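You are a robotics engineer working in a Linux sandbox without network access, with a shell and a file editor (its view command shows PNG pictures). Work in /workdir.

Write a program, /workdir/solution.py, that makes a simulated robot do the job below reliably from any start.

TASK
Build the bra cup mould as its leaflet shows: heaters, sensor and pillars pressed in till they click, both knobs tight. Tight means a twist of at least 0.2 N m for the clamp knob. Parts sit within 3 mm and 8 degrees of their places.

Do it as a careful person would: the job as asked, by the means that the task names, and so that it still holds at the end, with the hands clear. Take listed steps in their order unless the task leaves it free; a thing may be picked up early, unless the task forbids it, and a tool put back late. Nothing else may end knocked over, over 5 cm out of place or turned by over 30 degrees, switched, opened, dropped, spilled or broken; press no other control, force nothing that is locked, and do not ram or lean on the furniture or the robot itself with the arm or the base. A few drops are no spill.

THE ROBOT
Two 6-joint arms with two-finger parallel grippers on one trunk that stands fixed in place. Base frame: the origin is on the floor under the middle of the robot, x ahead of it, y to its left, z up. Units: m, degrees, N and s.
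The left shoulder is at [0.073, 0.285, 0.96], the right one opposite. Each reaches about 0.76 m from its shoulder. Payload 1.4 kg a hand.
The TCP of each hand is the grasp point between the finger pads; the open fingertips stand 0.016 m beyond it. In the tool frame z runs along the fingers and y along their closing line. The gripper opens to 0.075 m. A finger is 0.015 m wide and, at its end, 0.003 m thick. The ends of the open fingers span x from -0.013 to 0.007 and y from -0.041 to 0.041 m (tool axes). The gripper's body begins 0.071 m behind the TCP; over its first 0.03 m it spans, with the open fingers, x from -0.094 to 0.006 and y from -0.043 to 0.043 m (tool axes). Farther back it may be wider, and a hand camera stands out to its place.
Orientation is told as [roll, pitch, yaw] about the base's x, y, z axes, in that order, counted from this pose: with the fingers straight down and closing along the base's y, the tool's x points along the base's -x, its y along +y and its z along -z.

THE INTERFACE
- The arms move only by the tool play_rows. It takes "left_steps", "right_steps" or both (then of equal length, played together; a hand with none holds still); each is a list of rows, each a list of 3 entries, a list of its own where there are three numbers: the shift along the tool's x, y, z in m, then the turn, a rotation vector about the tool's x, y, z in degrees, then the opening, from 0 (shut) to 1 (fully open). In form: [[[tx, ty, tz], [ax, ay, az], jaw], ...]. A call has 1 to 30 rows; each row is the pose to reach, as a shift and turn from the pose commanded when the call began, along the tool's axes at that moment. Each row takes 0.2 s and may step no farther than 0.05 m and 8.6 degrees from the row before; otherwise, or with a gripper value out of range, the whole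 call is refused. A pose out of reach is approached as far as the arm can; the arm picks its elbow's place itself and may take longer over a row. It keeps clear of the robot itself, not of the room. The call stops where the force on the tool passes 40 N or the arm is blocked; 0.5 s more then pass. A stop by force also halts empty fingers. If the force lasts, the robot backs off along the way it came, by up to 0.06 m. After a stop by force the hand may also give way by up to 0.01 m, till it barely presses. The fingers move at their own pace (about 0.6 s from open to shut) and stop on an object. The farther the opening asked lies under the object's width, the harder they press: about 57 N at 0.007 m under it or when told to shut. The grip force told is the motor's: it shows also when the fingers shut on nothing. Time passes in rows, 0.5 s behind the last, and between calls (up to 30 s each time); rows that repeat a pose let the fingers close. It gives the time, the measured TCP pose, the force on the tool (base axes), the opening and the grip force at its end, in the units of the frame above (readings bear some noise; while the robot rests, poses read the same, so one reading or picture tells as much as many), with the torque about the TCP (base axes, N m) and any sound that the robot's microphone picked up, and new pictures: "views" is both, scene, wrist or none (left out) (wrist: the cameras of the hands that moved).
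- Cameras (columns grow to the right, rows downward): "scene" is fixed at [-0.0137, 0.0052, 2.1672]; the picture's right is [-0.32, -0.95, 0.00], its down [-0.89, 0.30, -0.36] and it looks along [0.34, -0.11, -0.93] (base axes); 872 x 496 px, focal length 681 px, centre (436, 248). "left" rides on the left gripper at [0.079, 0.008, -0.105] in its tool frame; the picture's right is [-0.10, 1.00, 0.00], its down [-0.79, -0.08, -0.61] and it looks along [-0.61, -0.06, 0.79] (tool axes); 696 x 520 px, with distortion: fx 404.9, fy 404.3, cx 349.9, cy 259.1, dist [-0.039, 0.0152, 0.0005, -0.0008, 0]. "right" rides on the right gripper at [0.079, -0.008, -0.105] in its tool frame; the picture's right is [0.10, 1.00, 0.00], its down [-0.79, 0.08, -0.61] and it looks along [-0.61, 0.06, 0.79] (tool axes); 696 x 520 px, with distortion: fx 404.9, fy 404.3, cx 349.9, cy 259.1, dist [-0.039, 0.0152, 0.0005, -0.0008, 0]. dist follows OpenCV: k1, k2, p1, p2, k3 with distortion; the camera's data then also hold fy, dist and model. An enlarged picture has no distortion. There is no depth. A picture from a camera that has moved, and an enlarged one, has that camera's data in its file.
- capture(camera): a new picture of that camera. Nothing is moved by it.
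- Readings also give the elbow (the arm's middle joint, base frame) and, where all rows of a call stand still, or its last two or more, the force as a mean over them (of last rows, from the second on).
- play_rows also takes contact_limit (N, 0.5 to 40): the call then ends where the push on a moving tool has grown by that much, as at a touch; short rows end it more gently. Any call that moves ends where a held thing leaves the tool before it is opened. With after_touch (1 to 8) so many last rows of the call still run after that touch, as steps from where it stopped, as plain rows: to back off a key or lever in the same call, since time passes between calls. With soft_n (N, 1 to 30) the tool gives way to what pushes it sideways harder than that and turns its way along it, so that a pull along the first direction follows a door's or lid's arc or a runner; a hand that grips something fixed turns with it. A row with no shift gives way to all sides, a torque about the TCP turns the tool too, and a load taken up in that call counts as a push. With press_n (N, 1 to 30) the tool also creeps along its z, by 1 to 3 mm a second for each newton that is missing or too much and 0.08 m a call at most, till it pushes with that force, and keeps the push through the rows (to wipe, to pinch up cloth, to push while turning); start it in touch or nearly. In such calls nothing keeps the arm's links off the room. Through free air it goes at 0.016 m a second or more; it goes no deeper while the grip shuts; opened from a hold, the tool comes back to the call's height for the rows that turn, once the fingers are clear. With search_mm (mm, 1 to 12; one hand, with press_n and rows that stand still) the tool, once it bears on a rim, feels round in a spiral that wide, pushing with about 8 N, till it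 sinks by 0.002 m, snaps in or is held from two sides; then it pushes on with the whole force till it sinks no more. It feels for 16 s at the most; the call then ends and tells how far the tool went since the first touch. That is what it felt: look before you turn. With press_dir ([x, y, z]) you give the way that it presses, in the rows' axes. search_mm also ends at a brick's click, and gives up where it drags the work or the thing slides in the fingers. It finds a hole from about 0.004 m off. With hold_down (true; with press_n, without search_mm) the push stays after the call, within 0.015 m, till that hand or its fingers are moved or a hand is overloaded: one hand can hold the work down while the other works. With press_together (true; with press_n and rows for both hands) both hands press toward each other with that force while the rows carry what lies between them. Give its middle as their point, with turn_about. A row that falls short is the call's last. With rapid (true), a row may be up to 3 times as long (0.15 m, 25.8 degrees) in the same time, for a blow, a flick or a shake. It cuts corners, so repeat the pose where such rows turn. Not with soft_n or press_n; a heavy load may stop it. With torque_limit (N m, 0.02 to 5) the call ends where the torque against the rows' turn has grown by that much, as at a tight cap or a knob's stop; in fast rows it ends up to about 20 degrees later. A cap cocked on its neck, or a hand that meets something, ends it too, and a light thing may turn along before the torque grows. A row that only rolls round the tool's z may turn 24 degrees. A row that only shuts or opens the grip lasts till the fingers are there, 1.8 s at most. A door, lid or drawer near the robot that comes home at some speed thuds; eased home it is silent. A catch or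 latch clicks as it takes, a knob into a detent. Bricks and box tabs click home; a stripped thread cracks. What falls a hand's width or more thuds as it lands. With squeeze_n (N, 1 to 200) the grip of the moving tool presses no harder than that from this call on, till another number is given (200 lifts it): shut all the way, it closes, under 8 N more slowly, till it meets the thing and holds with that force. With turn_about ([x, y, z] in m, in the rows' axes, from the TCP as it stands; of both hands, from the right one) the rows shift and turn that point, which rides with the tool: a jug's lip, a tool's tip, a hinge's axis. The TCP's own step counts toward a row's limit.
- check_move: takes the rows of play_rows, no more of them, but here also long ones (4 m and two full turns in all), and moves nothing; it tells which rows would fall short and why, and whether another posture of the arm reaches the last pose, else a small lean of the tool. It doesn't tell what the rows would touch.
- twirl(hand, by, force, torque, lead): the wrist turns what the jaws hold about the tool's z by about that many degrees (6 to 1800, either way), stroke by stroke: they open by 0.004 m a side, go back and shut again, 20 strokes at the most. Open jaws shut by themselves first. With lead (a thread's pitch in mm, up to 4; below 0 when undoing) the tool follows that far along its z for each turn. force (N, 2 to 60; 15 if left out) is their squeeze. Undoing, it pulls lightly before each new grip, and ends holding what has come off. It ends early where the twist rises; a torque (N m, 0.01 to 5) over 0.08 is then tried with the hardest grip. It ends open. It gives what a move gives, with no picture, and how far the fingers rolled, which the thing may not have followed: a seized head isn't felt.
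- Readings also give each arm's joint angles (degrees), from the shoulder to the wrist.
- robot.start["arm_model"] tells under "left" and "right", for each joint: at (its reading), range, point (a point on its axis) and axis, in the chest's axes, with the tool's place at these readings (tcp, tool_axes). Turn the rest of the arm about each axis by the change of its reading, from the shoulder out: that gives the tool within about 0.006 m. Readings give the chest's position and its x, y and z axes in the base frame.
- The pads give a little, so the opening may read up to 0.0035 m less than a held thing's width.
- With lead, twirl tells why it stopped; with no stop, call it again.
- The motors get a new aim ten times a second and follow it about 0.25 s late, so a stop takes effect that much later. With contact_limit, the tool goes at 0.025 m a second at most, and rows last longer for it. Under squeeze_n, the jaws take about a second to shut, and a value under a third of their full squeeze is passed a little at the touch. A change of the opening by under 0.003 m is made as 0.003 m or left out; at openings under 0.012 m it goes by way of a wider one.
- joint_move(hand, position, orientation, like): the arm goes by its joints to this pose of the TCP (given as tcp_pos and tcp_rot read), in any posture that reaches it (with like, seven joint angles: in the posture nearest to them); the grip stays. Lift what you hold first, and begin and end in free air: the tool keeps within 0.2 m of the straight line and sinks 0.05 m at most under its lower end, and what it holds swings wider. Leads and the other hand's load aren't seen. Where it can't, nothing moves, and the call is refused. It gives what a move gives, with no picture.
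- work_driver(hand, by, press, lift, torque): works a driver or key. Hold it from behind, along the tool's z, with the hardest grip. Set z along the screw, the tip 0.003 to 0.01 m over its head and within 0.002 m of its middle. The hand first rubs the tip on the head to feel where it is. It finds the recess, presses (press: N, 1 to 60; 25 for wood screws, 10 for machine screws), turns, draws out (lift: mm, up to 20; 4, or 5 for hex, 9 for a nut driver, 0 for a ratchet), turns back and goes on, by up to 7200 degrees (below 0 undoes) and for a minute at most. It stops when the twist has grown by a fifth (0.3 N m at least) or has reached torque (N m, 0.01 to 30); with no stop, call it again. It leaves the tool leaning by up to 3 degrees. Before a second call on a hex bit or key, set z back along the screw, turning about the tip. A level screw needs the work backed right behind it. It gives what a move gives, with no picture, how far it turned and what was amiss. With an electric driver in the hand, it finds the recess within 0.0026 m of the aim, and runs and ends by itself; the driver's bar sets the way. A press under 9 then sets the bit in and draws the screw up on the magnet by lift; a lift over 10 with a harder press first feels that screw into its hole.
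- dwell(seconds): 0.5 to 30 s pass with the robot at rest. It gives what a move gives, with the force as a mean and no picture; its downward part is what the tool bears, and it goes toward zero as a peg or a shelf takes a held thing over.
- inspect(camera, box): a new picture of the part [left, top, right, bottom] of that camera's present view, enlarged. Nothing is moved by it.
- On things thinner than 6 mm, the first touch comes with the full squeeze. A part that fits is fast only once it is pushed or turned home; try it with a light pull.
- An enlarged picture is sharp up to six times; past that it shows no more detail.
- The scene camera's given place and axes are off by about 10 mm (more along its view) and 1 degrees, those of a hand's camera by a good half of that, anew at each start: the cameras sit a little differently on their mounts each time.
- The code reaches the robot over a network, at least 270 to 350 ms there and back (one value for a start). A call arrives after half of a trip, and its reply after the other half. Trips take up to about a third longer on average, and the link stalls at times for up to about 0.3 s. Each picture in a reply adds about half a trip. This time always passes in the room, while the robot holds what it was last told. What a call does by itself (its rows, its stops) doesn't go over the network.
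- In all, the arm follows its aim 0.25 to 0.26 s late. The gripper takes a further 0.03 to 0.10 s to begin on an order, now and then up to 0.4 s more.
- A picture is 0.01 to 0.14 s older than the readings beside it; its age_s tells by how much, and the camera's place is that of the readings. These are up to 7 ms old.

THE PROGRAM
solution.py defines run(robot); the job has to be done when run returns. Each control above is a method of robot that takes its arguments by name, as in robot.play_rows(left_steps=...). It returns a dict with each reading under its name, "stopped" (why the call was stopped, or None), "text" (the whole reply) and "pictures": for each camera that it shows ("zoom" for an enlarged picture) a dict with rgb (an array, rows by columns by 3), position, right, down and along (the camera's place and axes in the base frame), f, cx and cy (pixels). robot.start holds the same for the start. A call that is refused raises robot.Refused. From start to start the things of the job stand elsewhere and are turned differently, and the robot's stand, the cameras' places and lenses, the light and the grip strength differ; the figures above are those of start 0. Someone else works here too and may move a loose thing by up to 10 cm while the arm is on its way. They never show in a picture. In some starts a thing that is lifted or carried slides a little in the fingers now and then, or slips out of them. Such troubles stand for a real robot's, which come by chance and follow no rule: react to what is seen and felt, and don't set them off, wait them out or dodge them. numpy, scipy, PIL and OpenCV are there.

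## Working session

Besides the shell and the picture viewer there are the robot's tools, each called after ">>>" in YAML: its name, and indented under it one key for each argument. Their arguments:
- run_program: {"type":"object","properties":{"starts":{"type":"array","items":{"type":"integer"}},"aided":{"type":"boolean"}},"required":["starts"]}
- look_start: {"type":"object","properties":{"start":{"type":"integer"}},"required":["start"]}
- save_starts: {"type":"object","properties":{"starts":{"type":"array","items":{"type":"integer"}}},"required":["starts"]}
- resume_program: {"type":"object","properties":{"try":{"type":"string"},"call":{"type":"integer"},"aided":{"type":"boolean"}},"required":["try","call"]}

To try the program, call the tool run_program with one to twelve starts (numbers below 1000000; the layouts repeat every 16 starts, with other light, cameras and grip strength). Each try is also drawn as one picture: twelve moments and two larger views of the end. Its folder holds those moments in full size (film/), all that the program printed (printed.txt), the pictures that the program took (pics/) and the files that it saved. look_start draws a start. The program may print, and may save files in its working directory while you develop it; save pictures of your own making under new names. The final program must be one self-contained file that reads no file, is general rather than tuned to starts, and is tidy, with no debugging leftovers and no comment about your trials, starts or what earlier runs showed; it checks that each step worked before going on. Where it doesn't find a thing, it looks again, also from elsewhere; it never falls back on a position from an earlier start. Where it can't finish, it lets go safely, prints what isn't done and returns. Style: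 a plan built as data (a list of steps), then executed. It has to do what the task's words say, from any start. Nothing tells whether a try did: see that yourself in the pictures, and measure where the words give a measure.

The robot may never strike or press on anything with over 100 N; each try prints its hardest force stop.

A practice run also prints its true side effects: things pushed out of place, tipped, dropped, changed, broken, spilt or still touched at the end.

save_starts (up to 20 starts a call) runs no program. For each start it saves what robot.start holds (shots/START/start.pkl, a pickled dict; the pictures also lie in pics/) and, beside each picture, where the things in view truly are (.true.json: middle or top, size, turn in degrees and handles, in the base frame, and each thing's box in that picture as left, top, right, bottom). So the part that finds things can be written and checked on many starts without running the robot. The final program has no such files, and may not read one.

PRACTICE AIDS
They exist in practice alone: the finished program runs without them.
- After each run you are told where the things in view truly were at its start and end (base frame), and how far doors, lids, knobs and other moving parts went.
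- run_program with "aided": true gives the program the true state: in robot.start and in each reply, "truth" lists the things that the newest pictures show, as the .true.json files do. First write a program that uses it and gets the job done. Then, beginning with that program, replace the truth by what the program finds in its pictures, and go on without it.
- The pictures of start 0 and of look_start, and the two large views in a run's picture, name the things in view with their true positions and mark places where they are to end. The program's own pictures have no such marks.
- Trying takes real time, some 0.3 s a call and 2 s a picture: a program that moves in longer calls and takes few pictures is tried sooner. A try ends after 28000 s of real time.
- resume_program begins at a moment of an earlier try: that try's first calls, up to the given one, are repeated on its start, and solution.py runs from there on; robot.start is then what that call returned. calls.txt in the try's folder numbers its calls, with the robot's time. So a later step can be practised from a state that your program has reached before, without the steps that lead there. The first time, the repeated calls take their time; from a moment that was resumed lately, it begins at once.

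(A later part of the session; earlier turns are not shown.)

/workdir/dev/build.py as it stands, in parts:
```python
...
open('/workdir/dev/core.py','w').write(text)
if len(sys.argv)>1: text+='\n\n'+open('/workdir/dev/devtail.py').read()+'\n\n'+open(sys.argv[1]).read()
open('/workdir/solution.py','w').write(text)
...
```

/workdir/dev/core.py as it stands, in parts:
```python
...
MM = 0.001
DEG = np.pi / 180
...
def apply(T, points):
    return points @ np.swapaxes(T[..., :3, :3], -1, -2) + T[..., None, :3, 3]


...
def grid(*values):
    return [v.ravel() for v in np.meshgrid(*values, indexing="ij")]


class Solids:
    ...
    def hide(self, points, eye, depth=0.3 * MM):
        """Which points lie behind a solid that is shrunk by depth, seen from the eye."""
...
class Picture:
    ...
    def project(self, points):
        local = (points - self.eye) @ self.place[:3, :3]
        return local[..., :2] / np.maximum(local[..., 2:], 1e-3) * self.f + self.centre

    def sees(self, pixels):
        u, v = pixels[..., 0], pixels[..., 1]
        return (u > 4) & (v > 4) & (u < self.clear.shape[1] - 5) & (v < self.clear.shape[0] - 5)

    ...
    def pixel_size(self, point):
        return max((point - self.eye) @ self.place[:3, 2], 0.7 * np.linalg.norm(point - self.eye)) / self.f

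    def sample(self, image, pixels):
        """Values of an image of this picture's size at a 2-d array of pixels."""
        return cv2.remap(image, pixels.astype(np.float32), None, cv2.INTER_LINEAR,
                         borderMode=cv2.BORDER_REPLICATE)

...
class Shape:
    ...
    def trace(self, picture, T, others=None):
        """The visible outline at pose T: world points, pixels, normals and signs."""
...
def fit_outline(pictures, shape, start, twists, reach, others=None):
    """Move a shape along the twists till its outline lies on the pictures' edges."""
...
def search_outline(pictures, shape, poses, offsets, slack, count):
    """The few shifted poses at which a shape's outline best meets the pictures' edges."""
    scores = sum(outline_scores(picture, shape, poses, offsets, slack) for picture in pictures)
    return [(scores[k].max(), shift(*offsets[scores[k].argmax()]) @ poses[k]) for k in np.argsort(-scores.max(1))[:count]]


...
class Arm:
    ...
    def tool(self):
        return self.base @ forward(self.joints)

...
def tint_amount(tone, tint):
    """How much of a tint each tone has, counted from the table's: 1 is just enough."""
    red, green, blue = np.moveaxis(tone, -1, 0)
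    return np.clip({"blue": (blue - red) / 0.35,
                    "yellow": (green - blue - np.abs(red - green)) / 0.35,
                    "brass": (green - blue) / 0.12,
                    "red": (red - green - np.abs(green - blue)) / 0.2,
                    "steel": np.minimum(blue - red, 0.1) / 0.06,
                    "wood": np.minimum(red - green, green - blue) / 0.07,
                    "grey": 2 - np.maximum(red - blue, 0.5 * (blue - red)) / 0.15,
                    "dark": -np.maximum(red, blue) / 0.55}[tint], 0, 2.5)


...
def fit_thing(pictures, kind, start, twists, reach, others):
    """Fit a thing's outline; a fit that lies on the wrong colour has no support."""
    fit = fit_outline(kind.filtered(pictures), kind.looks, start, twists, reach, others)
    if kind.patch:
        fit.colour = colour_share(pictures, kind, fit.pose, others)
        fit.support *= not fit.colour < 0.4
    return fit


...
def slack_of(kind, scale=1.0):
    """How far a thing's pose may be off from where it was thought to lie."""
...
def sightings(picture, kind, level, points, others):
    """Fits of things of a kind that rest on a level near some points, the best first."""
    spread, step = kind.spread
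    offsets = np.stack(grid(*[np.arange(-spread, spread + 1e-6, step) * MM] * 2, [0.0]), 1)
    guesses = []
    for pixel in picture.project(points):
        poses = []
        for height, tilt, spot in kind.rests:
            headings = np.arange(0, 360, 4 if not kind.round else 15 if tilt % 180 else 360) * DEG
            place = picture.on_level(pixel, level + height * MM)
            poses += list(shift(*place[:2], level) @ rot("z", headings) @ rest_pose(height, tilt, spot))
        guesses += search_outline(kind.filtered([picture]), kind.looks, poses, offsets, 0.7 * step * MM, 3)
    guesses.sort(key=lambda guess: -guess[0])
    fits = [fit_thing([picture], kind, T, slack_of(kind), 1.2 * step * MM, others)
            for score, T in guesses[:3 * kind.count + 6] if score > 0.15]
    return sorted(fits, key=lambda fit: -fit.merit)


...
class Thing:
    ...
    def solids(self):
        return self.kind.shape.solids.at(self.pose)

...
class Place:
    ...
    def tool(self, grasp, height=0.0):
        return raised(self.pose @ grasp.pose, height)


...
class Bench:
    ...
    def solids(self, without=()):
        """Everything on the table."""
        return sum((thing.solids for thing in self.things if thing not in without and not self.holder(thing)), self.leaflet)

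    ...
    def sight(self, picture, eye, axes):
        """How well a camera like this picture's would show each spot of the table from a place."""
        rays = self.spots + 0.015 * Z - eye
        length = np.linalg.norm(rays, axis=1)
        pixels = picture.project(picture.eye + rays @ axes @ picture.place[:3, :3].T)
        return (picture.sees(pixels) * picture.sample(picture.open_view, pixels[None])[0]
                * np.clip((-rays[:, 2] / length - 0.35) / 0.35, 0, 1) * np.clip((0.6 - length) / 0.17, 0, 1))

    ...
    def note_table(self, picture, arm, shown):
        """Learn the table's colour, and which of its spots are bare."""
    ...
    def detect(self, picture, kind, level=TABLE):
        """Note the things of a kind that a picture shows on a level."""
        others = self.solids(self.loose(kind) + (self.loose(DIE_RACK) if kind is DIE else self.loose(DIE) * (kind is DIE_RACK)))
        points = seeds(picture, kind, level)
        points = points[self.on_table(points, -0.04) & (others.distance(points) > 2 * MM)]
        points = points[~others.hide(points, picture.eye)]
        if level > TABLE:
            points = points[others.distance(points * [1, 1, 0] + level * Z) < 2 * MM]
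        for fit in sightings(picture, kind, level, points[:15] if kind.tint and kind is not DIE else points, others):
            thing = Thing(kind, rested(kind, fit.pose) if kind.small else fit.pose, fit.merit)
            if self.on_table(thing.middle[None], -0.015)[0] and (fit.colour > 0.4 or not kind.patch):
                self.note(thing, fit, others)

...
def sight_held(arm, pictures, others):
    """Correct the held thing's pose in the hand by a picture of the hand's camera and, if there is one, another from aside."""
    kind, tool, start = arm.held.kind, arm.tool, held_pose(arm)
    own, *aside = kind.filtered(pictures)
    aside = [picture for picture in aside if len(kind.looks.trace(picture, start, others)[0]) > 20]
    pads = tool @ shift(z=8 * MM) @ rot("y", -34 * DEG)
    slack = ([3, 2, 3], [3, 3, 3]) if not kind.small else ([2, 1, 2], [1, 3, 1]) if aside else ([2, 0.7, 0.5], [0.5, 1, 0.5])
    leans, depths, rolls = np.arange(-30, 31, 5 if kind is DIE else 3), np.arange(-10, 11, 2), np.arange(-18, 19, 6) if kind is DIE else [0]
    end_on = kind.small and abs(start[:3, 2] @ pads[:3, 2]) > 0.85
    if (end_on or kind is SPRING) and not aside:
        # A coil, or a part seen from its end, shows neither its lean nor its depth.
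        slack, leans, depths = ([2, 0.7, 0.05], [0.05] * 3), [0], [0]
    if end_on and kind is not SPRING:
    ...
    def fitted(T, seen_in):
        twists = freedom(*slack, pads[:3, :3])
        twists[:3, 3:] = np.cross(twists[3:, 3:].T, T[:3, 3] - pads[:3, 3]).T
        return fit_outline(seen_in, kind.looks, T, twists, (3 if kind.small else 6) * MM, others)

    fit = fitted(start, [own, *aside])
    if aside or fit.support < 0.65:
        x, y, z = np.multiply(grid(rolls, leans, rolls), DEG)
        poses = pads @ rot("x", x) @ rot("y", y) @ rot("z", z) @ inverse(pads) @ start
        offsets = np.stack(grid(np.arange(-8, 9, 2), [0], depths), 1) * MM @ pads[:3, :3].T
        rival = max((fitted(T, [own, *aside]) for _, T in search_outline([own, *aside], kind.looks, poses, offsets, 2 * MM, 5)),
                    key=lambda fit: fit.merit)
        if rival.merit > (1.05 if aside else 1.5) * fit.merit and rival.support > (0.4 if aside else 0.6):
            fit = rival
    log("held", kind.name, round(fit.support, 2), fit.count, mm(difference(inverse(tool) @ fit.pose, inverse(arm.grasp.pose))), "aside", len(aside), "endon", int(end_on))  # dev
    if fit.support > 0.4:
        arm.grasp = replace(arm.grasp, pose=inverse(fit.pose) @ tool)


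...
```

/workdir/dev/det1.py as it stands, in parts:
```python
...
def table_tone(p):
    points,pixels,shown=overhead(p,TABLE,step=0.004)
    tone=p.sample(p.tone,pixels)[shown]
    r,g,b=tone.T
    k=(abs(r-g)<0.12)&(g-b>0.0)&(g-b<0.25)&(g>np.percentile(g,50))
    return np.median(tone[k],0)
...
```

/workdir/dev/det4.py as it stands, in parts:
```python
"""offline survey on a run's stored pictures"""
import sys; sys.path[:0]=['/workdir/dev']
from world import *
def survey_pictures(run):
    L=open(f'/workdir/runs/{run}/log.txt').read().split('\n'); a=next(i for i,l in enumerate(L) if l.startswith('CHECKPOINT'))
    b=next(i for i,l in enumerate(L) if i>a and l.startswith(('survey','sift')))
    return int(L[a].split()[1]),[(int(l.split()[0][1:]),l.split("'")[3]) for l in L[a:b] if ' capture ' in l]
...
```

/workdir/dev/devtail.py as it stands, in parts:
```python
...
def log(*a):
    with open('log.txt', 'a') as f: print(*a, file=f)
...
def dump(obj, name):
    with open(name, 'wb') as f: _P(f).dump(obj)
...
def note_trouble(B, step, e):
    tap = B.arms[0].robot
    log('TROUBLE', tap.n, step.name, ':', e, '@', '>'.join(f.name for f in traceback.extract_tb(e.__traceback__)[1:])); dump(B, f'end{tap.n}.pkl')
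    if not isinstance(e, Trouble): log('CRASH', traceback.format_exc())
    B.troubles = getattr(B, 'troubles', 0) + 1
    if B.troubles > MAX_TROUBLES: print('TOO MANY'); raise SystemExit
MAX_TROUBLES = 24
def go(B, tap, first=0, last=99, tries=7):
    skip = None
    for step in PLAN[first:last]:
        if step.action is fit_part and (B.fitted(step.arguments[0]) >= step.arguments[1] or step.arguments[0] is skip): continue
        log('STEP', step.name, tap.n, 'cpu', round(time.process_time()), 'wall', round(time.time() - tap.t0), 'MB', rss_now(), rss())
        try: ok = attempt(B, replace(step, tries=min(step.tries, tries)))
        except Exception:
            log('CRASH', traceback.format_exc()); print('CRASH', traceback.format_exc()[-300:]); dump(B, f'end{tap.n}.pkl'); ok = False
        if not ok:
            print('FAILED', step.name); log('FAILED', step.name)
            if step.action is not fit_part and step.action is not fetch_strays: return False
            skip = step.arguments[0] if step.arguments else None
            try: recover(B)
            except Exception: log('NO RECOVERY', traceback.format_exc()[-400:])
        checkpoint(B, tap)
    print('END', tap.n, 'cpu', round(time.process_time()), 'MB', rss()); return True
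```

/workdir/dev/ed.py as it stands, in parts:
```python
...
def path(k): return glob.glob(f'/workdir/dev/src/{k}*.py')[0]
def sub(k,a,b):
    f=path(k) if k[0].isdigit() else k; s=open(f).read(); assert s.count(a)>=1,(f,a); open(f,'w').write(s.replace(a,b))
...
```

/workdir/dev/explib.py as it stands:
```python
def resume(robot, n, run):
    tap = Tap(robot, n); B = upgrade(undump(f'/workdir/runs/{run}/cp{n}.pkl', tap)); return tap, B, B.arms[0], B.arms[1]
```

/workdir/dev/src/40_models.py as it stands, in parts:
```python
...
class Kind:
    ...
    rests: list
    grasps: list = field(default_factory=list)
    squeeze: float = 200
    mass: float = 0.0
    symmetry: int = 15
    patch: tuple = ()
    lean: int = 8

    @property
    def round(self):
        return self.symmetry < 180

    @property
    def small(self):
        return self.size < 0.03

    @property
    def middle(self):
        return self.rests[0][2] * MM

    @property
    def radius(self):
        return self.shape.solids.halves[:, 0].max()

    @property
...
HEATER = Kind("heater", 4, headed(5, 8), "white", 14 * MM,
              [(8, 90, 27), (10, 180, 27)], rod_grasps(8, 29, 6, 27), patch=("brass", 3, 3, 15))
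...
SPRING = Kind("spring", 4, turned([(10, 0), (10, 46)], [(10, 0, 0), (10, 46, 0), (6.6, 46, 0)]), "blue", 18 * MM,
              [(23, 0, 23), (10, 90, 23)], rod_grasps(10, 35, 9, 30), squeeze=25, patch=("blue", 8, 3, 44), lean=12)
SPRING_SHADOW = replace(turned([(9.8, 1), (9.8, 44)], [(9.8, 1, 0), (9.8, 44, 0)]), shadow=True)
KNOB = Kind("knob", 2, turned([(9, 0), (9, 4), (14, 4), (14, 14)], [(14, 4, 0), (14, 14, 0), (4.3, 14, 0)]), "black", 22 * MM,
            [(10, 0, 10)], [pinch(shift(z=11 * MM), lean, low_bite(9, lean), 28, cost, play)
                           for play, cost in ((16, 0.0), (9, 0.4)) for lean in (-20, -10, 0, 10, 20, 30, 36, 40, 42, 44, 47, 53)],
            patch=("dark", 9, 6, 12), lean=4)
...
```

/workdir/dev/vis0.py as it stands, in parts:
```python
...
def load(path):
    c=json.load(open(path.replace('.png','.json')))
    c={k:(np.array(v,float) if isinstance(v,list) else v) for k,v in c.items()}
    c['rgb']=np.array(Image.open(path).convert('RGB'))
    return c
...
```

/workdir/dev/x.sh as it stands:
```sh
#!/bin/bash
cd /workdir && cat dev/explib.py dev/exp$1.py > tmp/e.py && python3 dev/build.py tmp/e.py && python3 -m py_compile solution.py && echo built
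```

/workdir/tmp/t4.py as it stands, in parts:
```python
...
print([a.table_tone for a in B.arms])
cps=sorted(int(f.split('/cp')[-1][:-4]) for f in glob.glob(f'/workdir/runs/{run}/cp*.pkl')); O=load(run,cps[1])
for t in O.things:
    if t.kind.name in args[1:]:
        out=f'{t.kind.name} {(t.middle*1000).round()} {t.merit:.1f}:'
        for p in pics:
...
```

View /workdir/tmp/m.png

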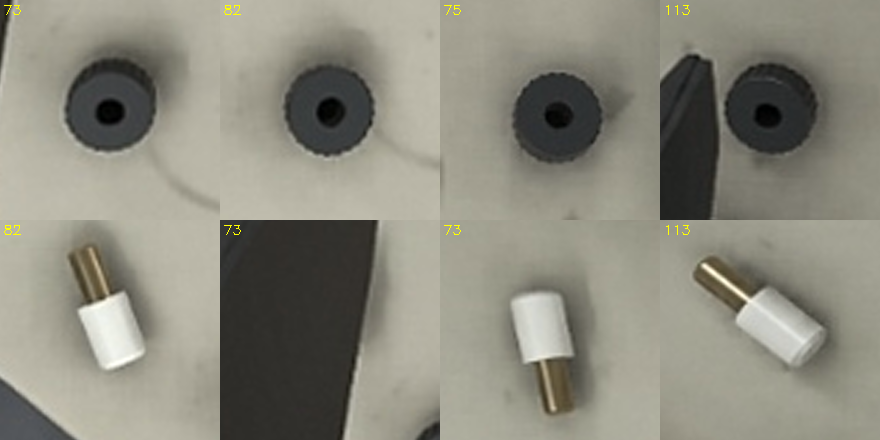

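```bash
cd /workdir; cat > tmp/t5.py <<'E'
import sys; sys.path[:0]=['/workdir/dev']
sys.argv,args=sys.argv[:1],sys.argv[1:]
from det4 import *
def patch(p,kind,T):
    tint, radius, low, high = kind.patch
    angles, heights = grid(np.arange(0, 360, 45) * DEG, np.linspace(low, high, 7))
    points = apply(T, np.c_[radius * np.cos(angles), radius * np.sin(angles), heights] * MM)
    return (p.sample(p.tone,p.project(points)[None])-p.table_tone)[0]
for run in args:
  n,ps=survey_pictures(run); B=load(run,n); pics=[]
  for k,side in ps:
    arm=B.arms[side=='left']; p=P(run,k); p.table_tone=arm.table_tone; p.n=k; pics.append(p)
    shown=B.sight(p,p.eye,p.place[:3,:3]); B.note_table(p,arm,(shown>0)&~B.solids().hide(B.spots+.01*Z,p.eye))
  cps=sorted(int(f.split('/cp')[-1][:-4]) for f in glob.glob(f'/workdir/runs/{run}/cp*.pkl')); O=load(run,cps[1])
  print(run,[a.table_tone.round(2) for a in B.arms])
  for t in O.things:
    if t.kind in (HEATER,KNOB):
        out=f' {t.kind.name} {(t.middle*1000).round()} {t.merit:.1f}:'
        for p in pics:
            u=p.project(t.middle)
            if p.sees(u) and p.clear[int(u[1]),int(u[0])] and np.linalg.norm(t.middle-p.eye)<.55:
                f=fit_outline([p],t.kind.looks,t.pose,slack_of(t.kind),3*MM)
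                if f.support>.55:
                    c=patch(p,t.kind,f.pose); m=np.median(c,0)
                    out+=f' [{p.n} l{m.mean():.2f} gb{m[1]-m[2]:.2f} rb{m[0]-m[2]:.2f}]' if t.kind is HEATER else f' [{p.n} l{m.mean():.2f}]'
        print(out)
E
python3 tmp/t5.py 046_start0 046_start1 046_start2 046_start4 046_start5 046_start6 046_start13 | cut -c1-190
```

```text
046_start0 [array([5.09, 5.07, 4.97]), array([4.84, 4.78, 4.64])]
 knob [ 669. -607.  750.] 0.8:
 knob [ 315. -569.  750.] 2.5: [73 l-0.53] [82 l-0.60]
 knob [ 349. -226.  750.] 2.4: [75 l-0.74] [113 l-0.81]
 heater [ 502. -673.  748.] 0.8:
 heater [ 294. -512.  748.] 2.5: [82 l-0.23 gb0.11 rb0.16]
 heater [ 737. -446.  748.] 2.1: [73 l-0.08 gb0.09 rb0.14] [89 l-0.30 gb0.11 rb0.15] [108 l-0.27 gb0.13 rb0.19]
 heater [ 377. -361.  748.] 2.2: [73 l-0.39 gb0.15 rb0.21]
046_start1 [array([5.  , 4.93, 4.8 ]), array([4.92, 4.9 , 4.79])]
 knob [ 380. -249.  750.] 2.4: [64 l-0.57] [78 l-0.72] [101 l-0.66] [120 l-0.43]
 knob [ 419. -411.  750.] 2.7: [64 l-0.52] [72 l-0.57] [74 l-0.71] [109 l-0.67]
 heater [ 594. -466.  748.] 2.3: [64 l0.19 gb0.08 rb0.10] [72 l-0.15 gb0.11 rb0.15] [74 l-0.47 gb0.11 rb0.18] [98 l0.04 gb0.08 rb0.12]
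 heater [ 476. -464.  748.] 1.9: [72 l-0.41 gb0.13 rb0.20] [74 l-0.51 gb0.12 rb0.18]
 heater [ 433. -347.  748.] 2.0: [64 l0.29 gb0.05 rb0.08] [109 l-0.37 gb0.14 rb0.21]
 heater [396.  14. 748.] 1.8: [78 l-0.26 gb0.11 rb0.16] [120 l0.08 gb0.11 rb0.14]
046_start2 [array([5.2 , 5.13, 5.01]), array([5.04, 5.  , 4.92])]
 knob [ 434. -267.  750.] 2.4: [60 l-0.42] [72 l-0.82] [96 l-0.56]
 knob [ 475. -104.  750.] 2.1: [60 l-0.49] [96 l-0.67]
 heater [ 479. -223.  748.] 2.1: [72 l-0.30 gb0.10 rb0.15]
 heater [370. 367. 748.] 1.0:
 heater [ 419. -128.  748.] 2.2: [60 l-0.27 gb0.15 rb0.20]
 heater [ 476. -598.  748.] 2.1: [64 l0.14 gb-0.01 rb-0.01] [105 l-0.52 gb0.14 rb0.21]
 heater [ 487. -348.  748.] 2.2:
046_start4 [array([5.01, 5.01, 4.93]), array([4.91, 4.89, 4.8 ])]
 knob [ 398. -101.  750.] 1.7: [80 l-0.44]
 knob [ 424. -412.  750.] 2.4: [65 l-0.42] [73 l-0.48] [95 l-0.68] [107 l-0.70]
 heater [ 497. -424.  748.] 2.0: [65 l-0.00 gb0.11 rb0.17] [71 l-0.12 gb0.09 rb0.13] [73 l-0.17 gb0.11 rb0.16] [95 l-0.24 gb0.10 rb0.14] [107 l-0.05 gb0.11 rb0.15]
 heater [425.  -9. 748.] 1.4: [80 l0.17 gb0.09 rb0.14] [86 l-0.42 gb0.13 rb0.20]
 heater [ 469. -283.  748.] 2.4: [65 l-0.15 gb0.10 rb0.15] [95 l-0.18 gb0.11 rb0.14]
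 heater [ 465. -345.  748.] 1.9: [65 l0.04 gb0.14 rb0.19] [95 l-0.46 gb0.11 rb0.18] [107 l0.30 gb0.01 rb0.01]
 heater [ 484. -750.  748.] 1.0: [102 l0.28 gb-0.06 rb-0.07]
046_start5 [array([5.06, 5.04, 4.96]), array([4.98, 4.93, 4.86])]
 knob [ 342. -588.  750.] 2.2: [70 l-0.45] [72 l-0.61] [108 l-0.69]
 knob [ 446. -728.  750.] 2.4: [72 l-0.52] [81 l-0.52] [108 l-0.66]
 heater [ 395. -543.  748.] 2.4: [70 l-0.30 gb0.13 rb0.20] [72 l-0.40 gb0.09 rb0.17] [81 l-0.23 gb-0.02 rb-0.00] [83 l-0.22 gb0.13 rb0.18] [108 l-0.20 gb0.13 rb0.20] [125 l-0.15 gb0.14 rb0.2
 heater [ 364. -419.  748.] 1.0: [78 l-0.60 gb-0.51 rb-0.70]
 heater [ 315. -250.  748.] 1.8: [78 l-0.00 gb0.04 rb0.07] [90 l-0.36 gb0.11 rb0.18] [125 l-0.28 gb0.13 rb0.18]
 heater [ 336. -454.  748.] 1.6: [78 l-0.36 gb0.10 rb0.17] [90 l-0.28 gb0.11 rb0.14] [108 l-0.16 gb0.11 rb0.16]
 heater [ 285. -318.  748.] 2.4: [78 l-0.17 gb0.07 rb0.12] [90 l-0.37 gb0.12 rb0.18] [125 l-0.13 gb0.09 rb0.14]
046_start6 [array([5.13, 5.06, 4.93]), array([5.12, 5.07, 4.95])]
 knob [ 260. -122.  750.] 2.6: [75 l-0.75] [89 l-0.78] [119 l-0.50]
 knob [270.  63. 750.] 2.5: [66 l-0.52] [81 l-0.88] [89 l-0.94] [116 l-0.85]
 heater [ 318. -104.  748.] 2.6: [75 l-0.38 gb0.12 rb0.18] [89 l-0.55 gb0.12 rb0.17] [119 l-0.09 gb0.12 rb0.16]
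 heater [ 245. -262.  748.] 2.4: [75 l-0.21 gb0.11 rb0.16] [87 l-0.29 gb0.11 rb0.15] [89 l-0.50 gb0.15 rb0.21] [106 l0.11 gb-0.05 rb-0.08]
 heater [459. 300. 748.] 1.0:
 heater [279. -42. 748.] 1.6: [66 l0.10 gb0.08 rb0.13] [89 l-0.36 gb0.13 rb0.19]
 heater [ 645. -299.  748.] 2.3: [71 l-0.53 gb0.18 rb0.26] [77 l-0.36 gb0.11 rb0.15] [87 l-0.43 gb0.15 rb0.22] [113 l-0.47 gb0.15 rb0.21]
046_start13 [array([5.04, 5.03, 4.97]), array([4.89, 4.87, 4.8 ])]
 knob [ 286. -176.  750.] 2.4: [73 l-0.86] [88 l-0.74] [113 l-0.35]
 knob [ 228. -239.  750.] 2.1: [73 l-0.98] [88 l-0.86] [113 l-0.67]
 heater [ 496. -554.  748.] 1.1: [67 l-0.24 gb0.12 rb0.17]
 heater [ 308. -233.  748.] 2.5: [73 l-0.51 gb0.13 rb0.18] [88 l0.13 gb0.06 rb0.07]
 heater [ 316. -440.  748.] 2.0: [67 l-0.27 gb0.11 rb0.17] [73 l-0.24 gb0.12 rb0.18] [85 l-0.25 gb0.14 rb0.20]
 heater [ 285. -111.  748.] 1.5: [73 l-0.50 gb0.12 rb0.18] [88 l-0.38 gb0.14 rb0.21] [113 l0.04 gb0.14 rb0.21]
 heater [158.  62. 748.] 0.8: [98 l-0.18 gb-0.11 rb-0.16]
```

```bash
cd /workdir; cat dev/ed.py; cat > tmp/p1.py <<'E'
import sys; sys.path[:0]=['/workdir/dev']
from ed import *
sub('45','"brass": (green - blue) / 0.12','"brass": (red - blue) / 0.06')
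sub('45','-np.maximum(red, blue) / 0.55','-np.maximum(red, blue) / 0.25')
sub('40','''    @property
    def looks(self):
        """The shape that is sought in pictures."""
        return SPRING_SHADOW if self is SPRING else self.shape

    def filtered(self, pictures):
        """The pictures in which that shape is sought."""
        return [picture.blue_things if self is SPRING else picture for picture in pictures]
''','''    def looks(self, pictures, point):
        """The pictures and the shape by which it is sought at a point: from near, a spring's coil would mislead."""
        if self is SPRING and min(picture.pixel_size(point) for picture in pictures) < 0.65 * MM:
            return [picture.blue_things for picture in pictures], SPRING_SHADOW
        return pictures, self.shape
''')
sub('45','fit_outline(kind.filtered(pictures), kind.looks, start,','fit_outline(*kind.looks(pictures, start[:3, 3]), start,')
sub('45','search_outline(kind.filtered([picture]), kind.looks, poses,','search_outline(*kind.looks([picture], place), poses,')
sub('80','''    own, *aside = kind.filtered(pictures)
    aside = [picture for picture in aside if len(kind.looks.trace(picture, start, others)[0]) > 20]''','''    (own, *aside), shape = kind.looks(pictures, tool[:3, 3])
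    aside = [picture for picture in aside if len(shape.trace(picture, start, others)[0]) > 15]''')
sub('80','fit_outline(seen_in, kind.looks, T,','fit_outline(seen_in, shape, T,')
sub('80','search_outline([own, *aside], kind.looks, poses','search_outline([own, *aside], shape, poses')
sub('60','points[:15] if kind.tint','points[:24] if kind.tint')
E
python3 tmp/p1.py; grep -n "filtered\|\.looks" dev/src/*.py | cut -c1-160; dev/x.sh 20; (python3 dev/det4.py 046_start0 046_start1 046_start2 046_start4 > tmp/d1.txt 2>&1 &  python3 dev/det4.py 046_start5 046_start6 046_start13 > tmp/d2.txt 2>&1; wait); cat tmp/d1.txt tmp/d2.txt
```

```text
import glob
def path(k): return glob.glob(f'/workdir/dev/src/{k}*.py')[0]
def sub(k,a,b):
    f=path(k) if k[0].isdigit() else k; s=open(f).read(); assert s.count(a)>=1,(f,a); open(f,'w').write(s.replace(a,b))
def cut(k,a,b,new):
    """replace from the start of a up to (not including) b; b=None is the end"""
    f=path(k) if k[0].isdigit() else k; s=open(f).read(); i=s.index(a); j=s.index(b,i+1) if b else len(s); open(f,'w').write(s[:i]+new+s[j:])
dev/src/45_finding.py:60:    fit = fit_outline(*kind.looks(pictures, start[:3, 3]), start, twists, reach, others)
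dev/src/45_finding.py:126:        guesses += search_outline(*kind.looks([picture], place), poses, offsets, 0.7 * step * MM, 3)
dev/src/80_handling.py:93:    (own, *aside), shape = kind.looks(pictures, tool[:3, 3])
2696 lines
built
046_start0 21p bare 0.63: rack 3.3 1.3G frame 3.8 die 3.3 2.7 die r 2.5 sprin 2.4 2.2 2.1 1.2 knob 2.4 2.3 senso 1.3 heate 2.2 2.0 1.9 1.4 58s 248 MB
046_start1 20p bare 0.63: rack 3.0 frame 3.2G MISS die 3.5G 1.7G 1.2G 1.1G 1.0G MISS MISS die r 2.3 sprin 2.6 1.6 1.5?26 1.3 MISS knob 2.7 2.3 senso 1.2 heate 2.3 1.9 1.8 1.8 50s 251 MB
046_start2 20p bare 0.62: rack 2.8 frame 3.5 die 3.8 3.4 die r 3.1 sprin 2.0 1.8 1.2 1.1 knob 2.2 2.1 senso 1.4 heate 2.1 1.5 1.3 0.9 62s 251 MB
046_start4 18p bare 0.63: rack 3.0 frame 3.5 die 3.4?12 3.0?16 MISS MISS die r MISS sprin 2.3 1.6 1.4 1.4 knob 2.3 1.7 senso 1.6 heate 2.4 2.0 1.9 MISS 48s 251 MB
046_start5 23p bare 0.60: rack 2.9 frame 3.2 die 3.7 2.1 die r 2.9 sprin 2.3?13 2.2 1.9?17 1.6 MISS MISS knob 2.5 2.2 senso 1.0 heate 2.4 2.3 1.7 1.6 61s 255 MB
046_start6 21p bare 0.61: rack 3.3 frame 3.5 die 3.4 1.4 1.0G 0.9G die r 2.9 sprin 2.2 2.0 1.9 1.5 knob 2.6 2.4 senso 1.4 heate 2.6 2.1 1.8 1.0 56s 255 MB
046_start13 22p bare 0.60: rack 2.7 1.4G frame 3.5 die 3.6 2.8 0.9G die r 2.6 sprin 2.4 2.1 2.0 1.3 knob 2.4 2.1 senso 0.9 heate 2.4 1.9 1.5 1.0 54s 257 MB
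```

```bash
cd /workdir; cat > tmp/p2.py <<'E'
import sys; sys.path[:0]=['/workdir/dev']
from ed import *
f='/workdir/dev/devtail.py'
sub(f,"    if not isinstance(e, Trouble): log('CRASH', traceback.format_exc())\n","    if not isinstance(e, Trouble):\n        log('CRASH', traceback.format_exc())\n        if STOP_ON_CRASH: print('CRASH', traceback.format_exc()[-300:]); raise SystemExit\n")
sub(f,"dump(B, f'end{tap.n}.pkl'); ok = False\n","dump(B, f'end{tap.n}.pkl'); ok = False\n            if STOP_ON_CRASH: return False\n")
sub(f,"MAX_TROUBLES = 24\n","MAX_TROUBLES = 20\nSTOP_ON_CRASH = True\n")
E
python3 tmp/p2.py
dev/x.sh 20; timeout 500 python3 dev/sim.py q 6 | tail -3; free -m
```

```text
2700 lines
built
6 ok 22 legs 22s her>t hel>P her>P(7) hel>t hel>P heR>t her>P seR>t ser>P frl>P knr>P [20] knr>P [20] 
               total        used        free      shared  buff/cache   available
Mem:            3984         361        3350          13         510        3623
Swap:              0           0           0
```

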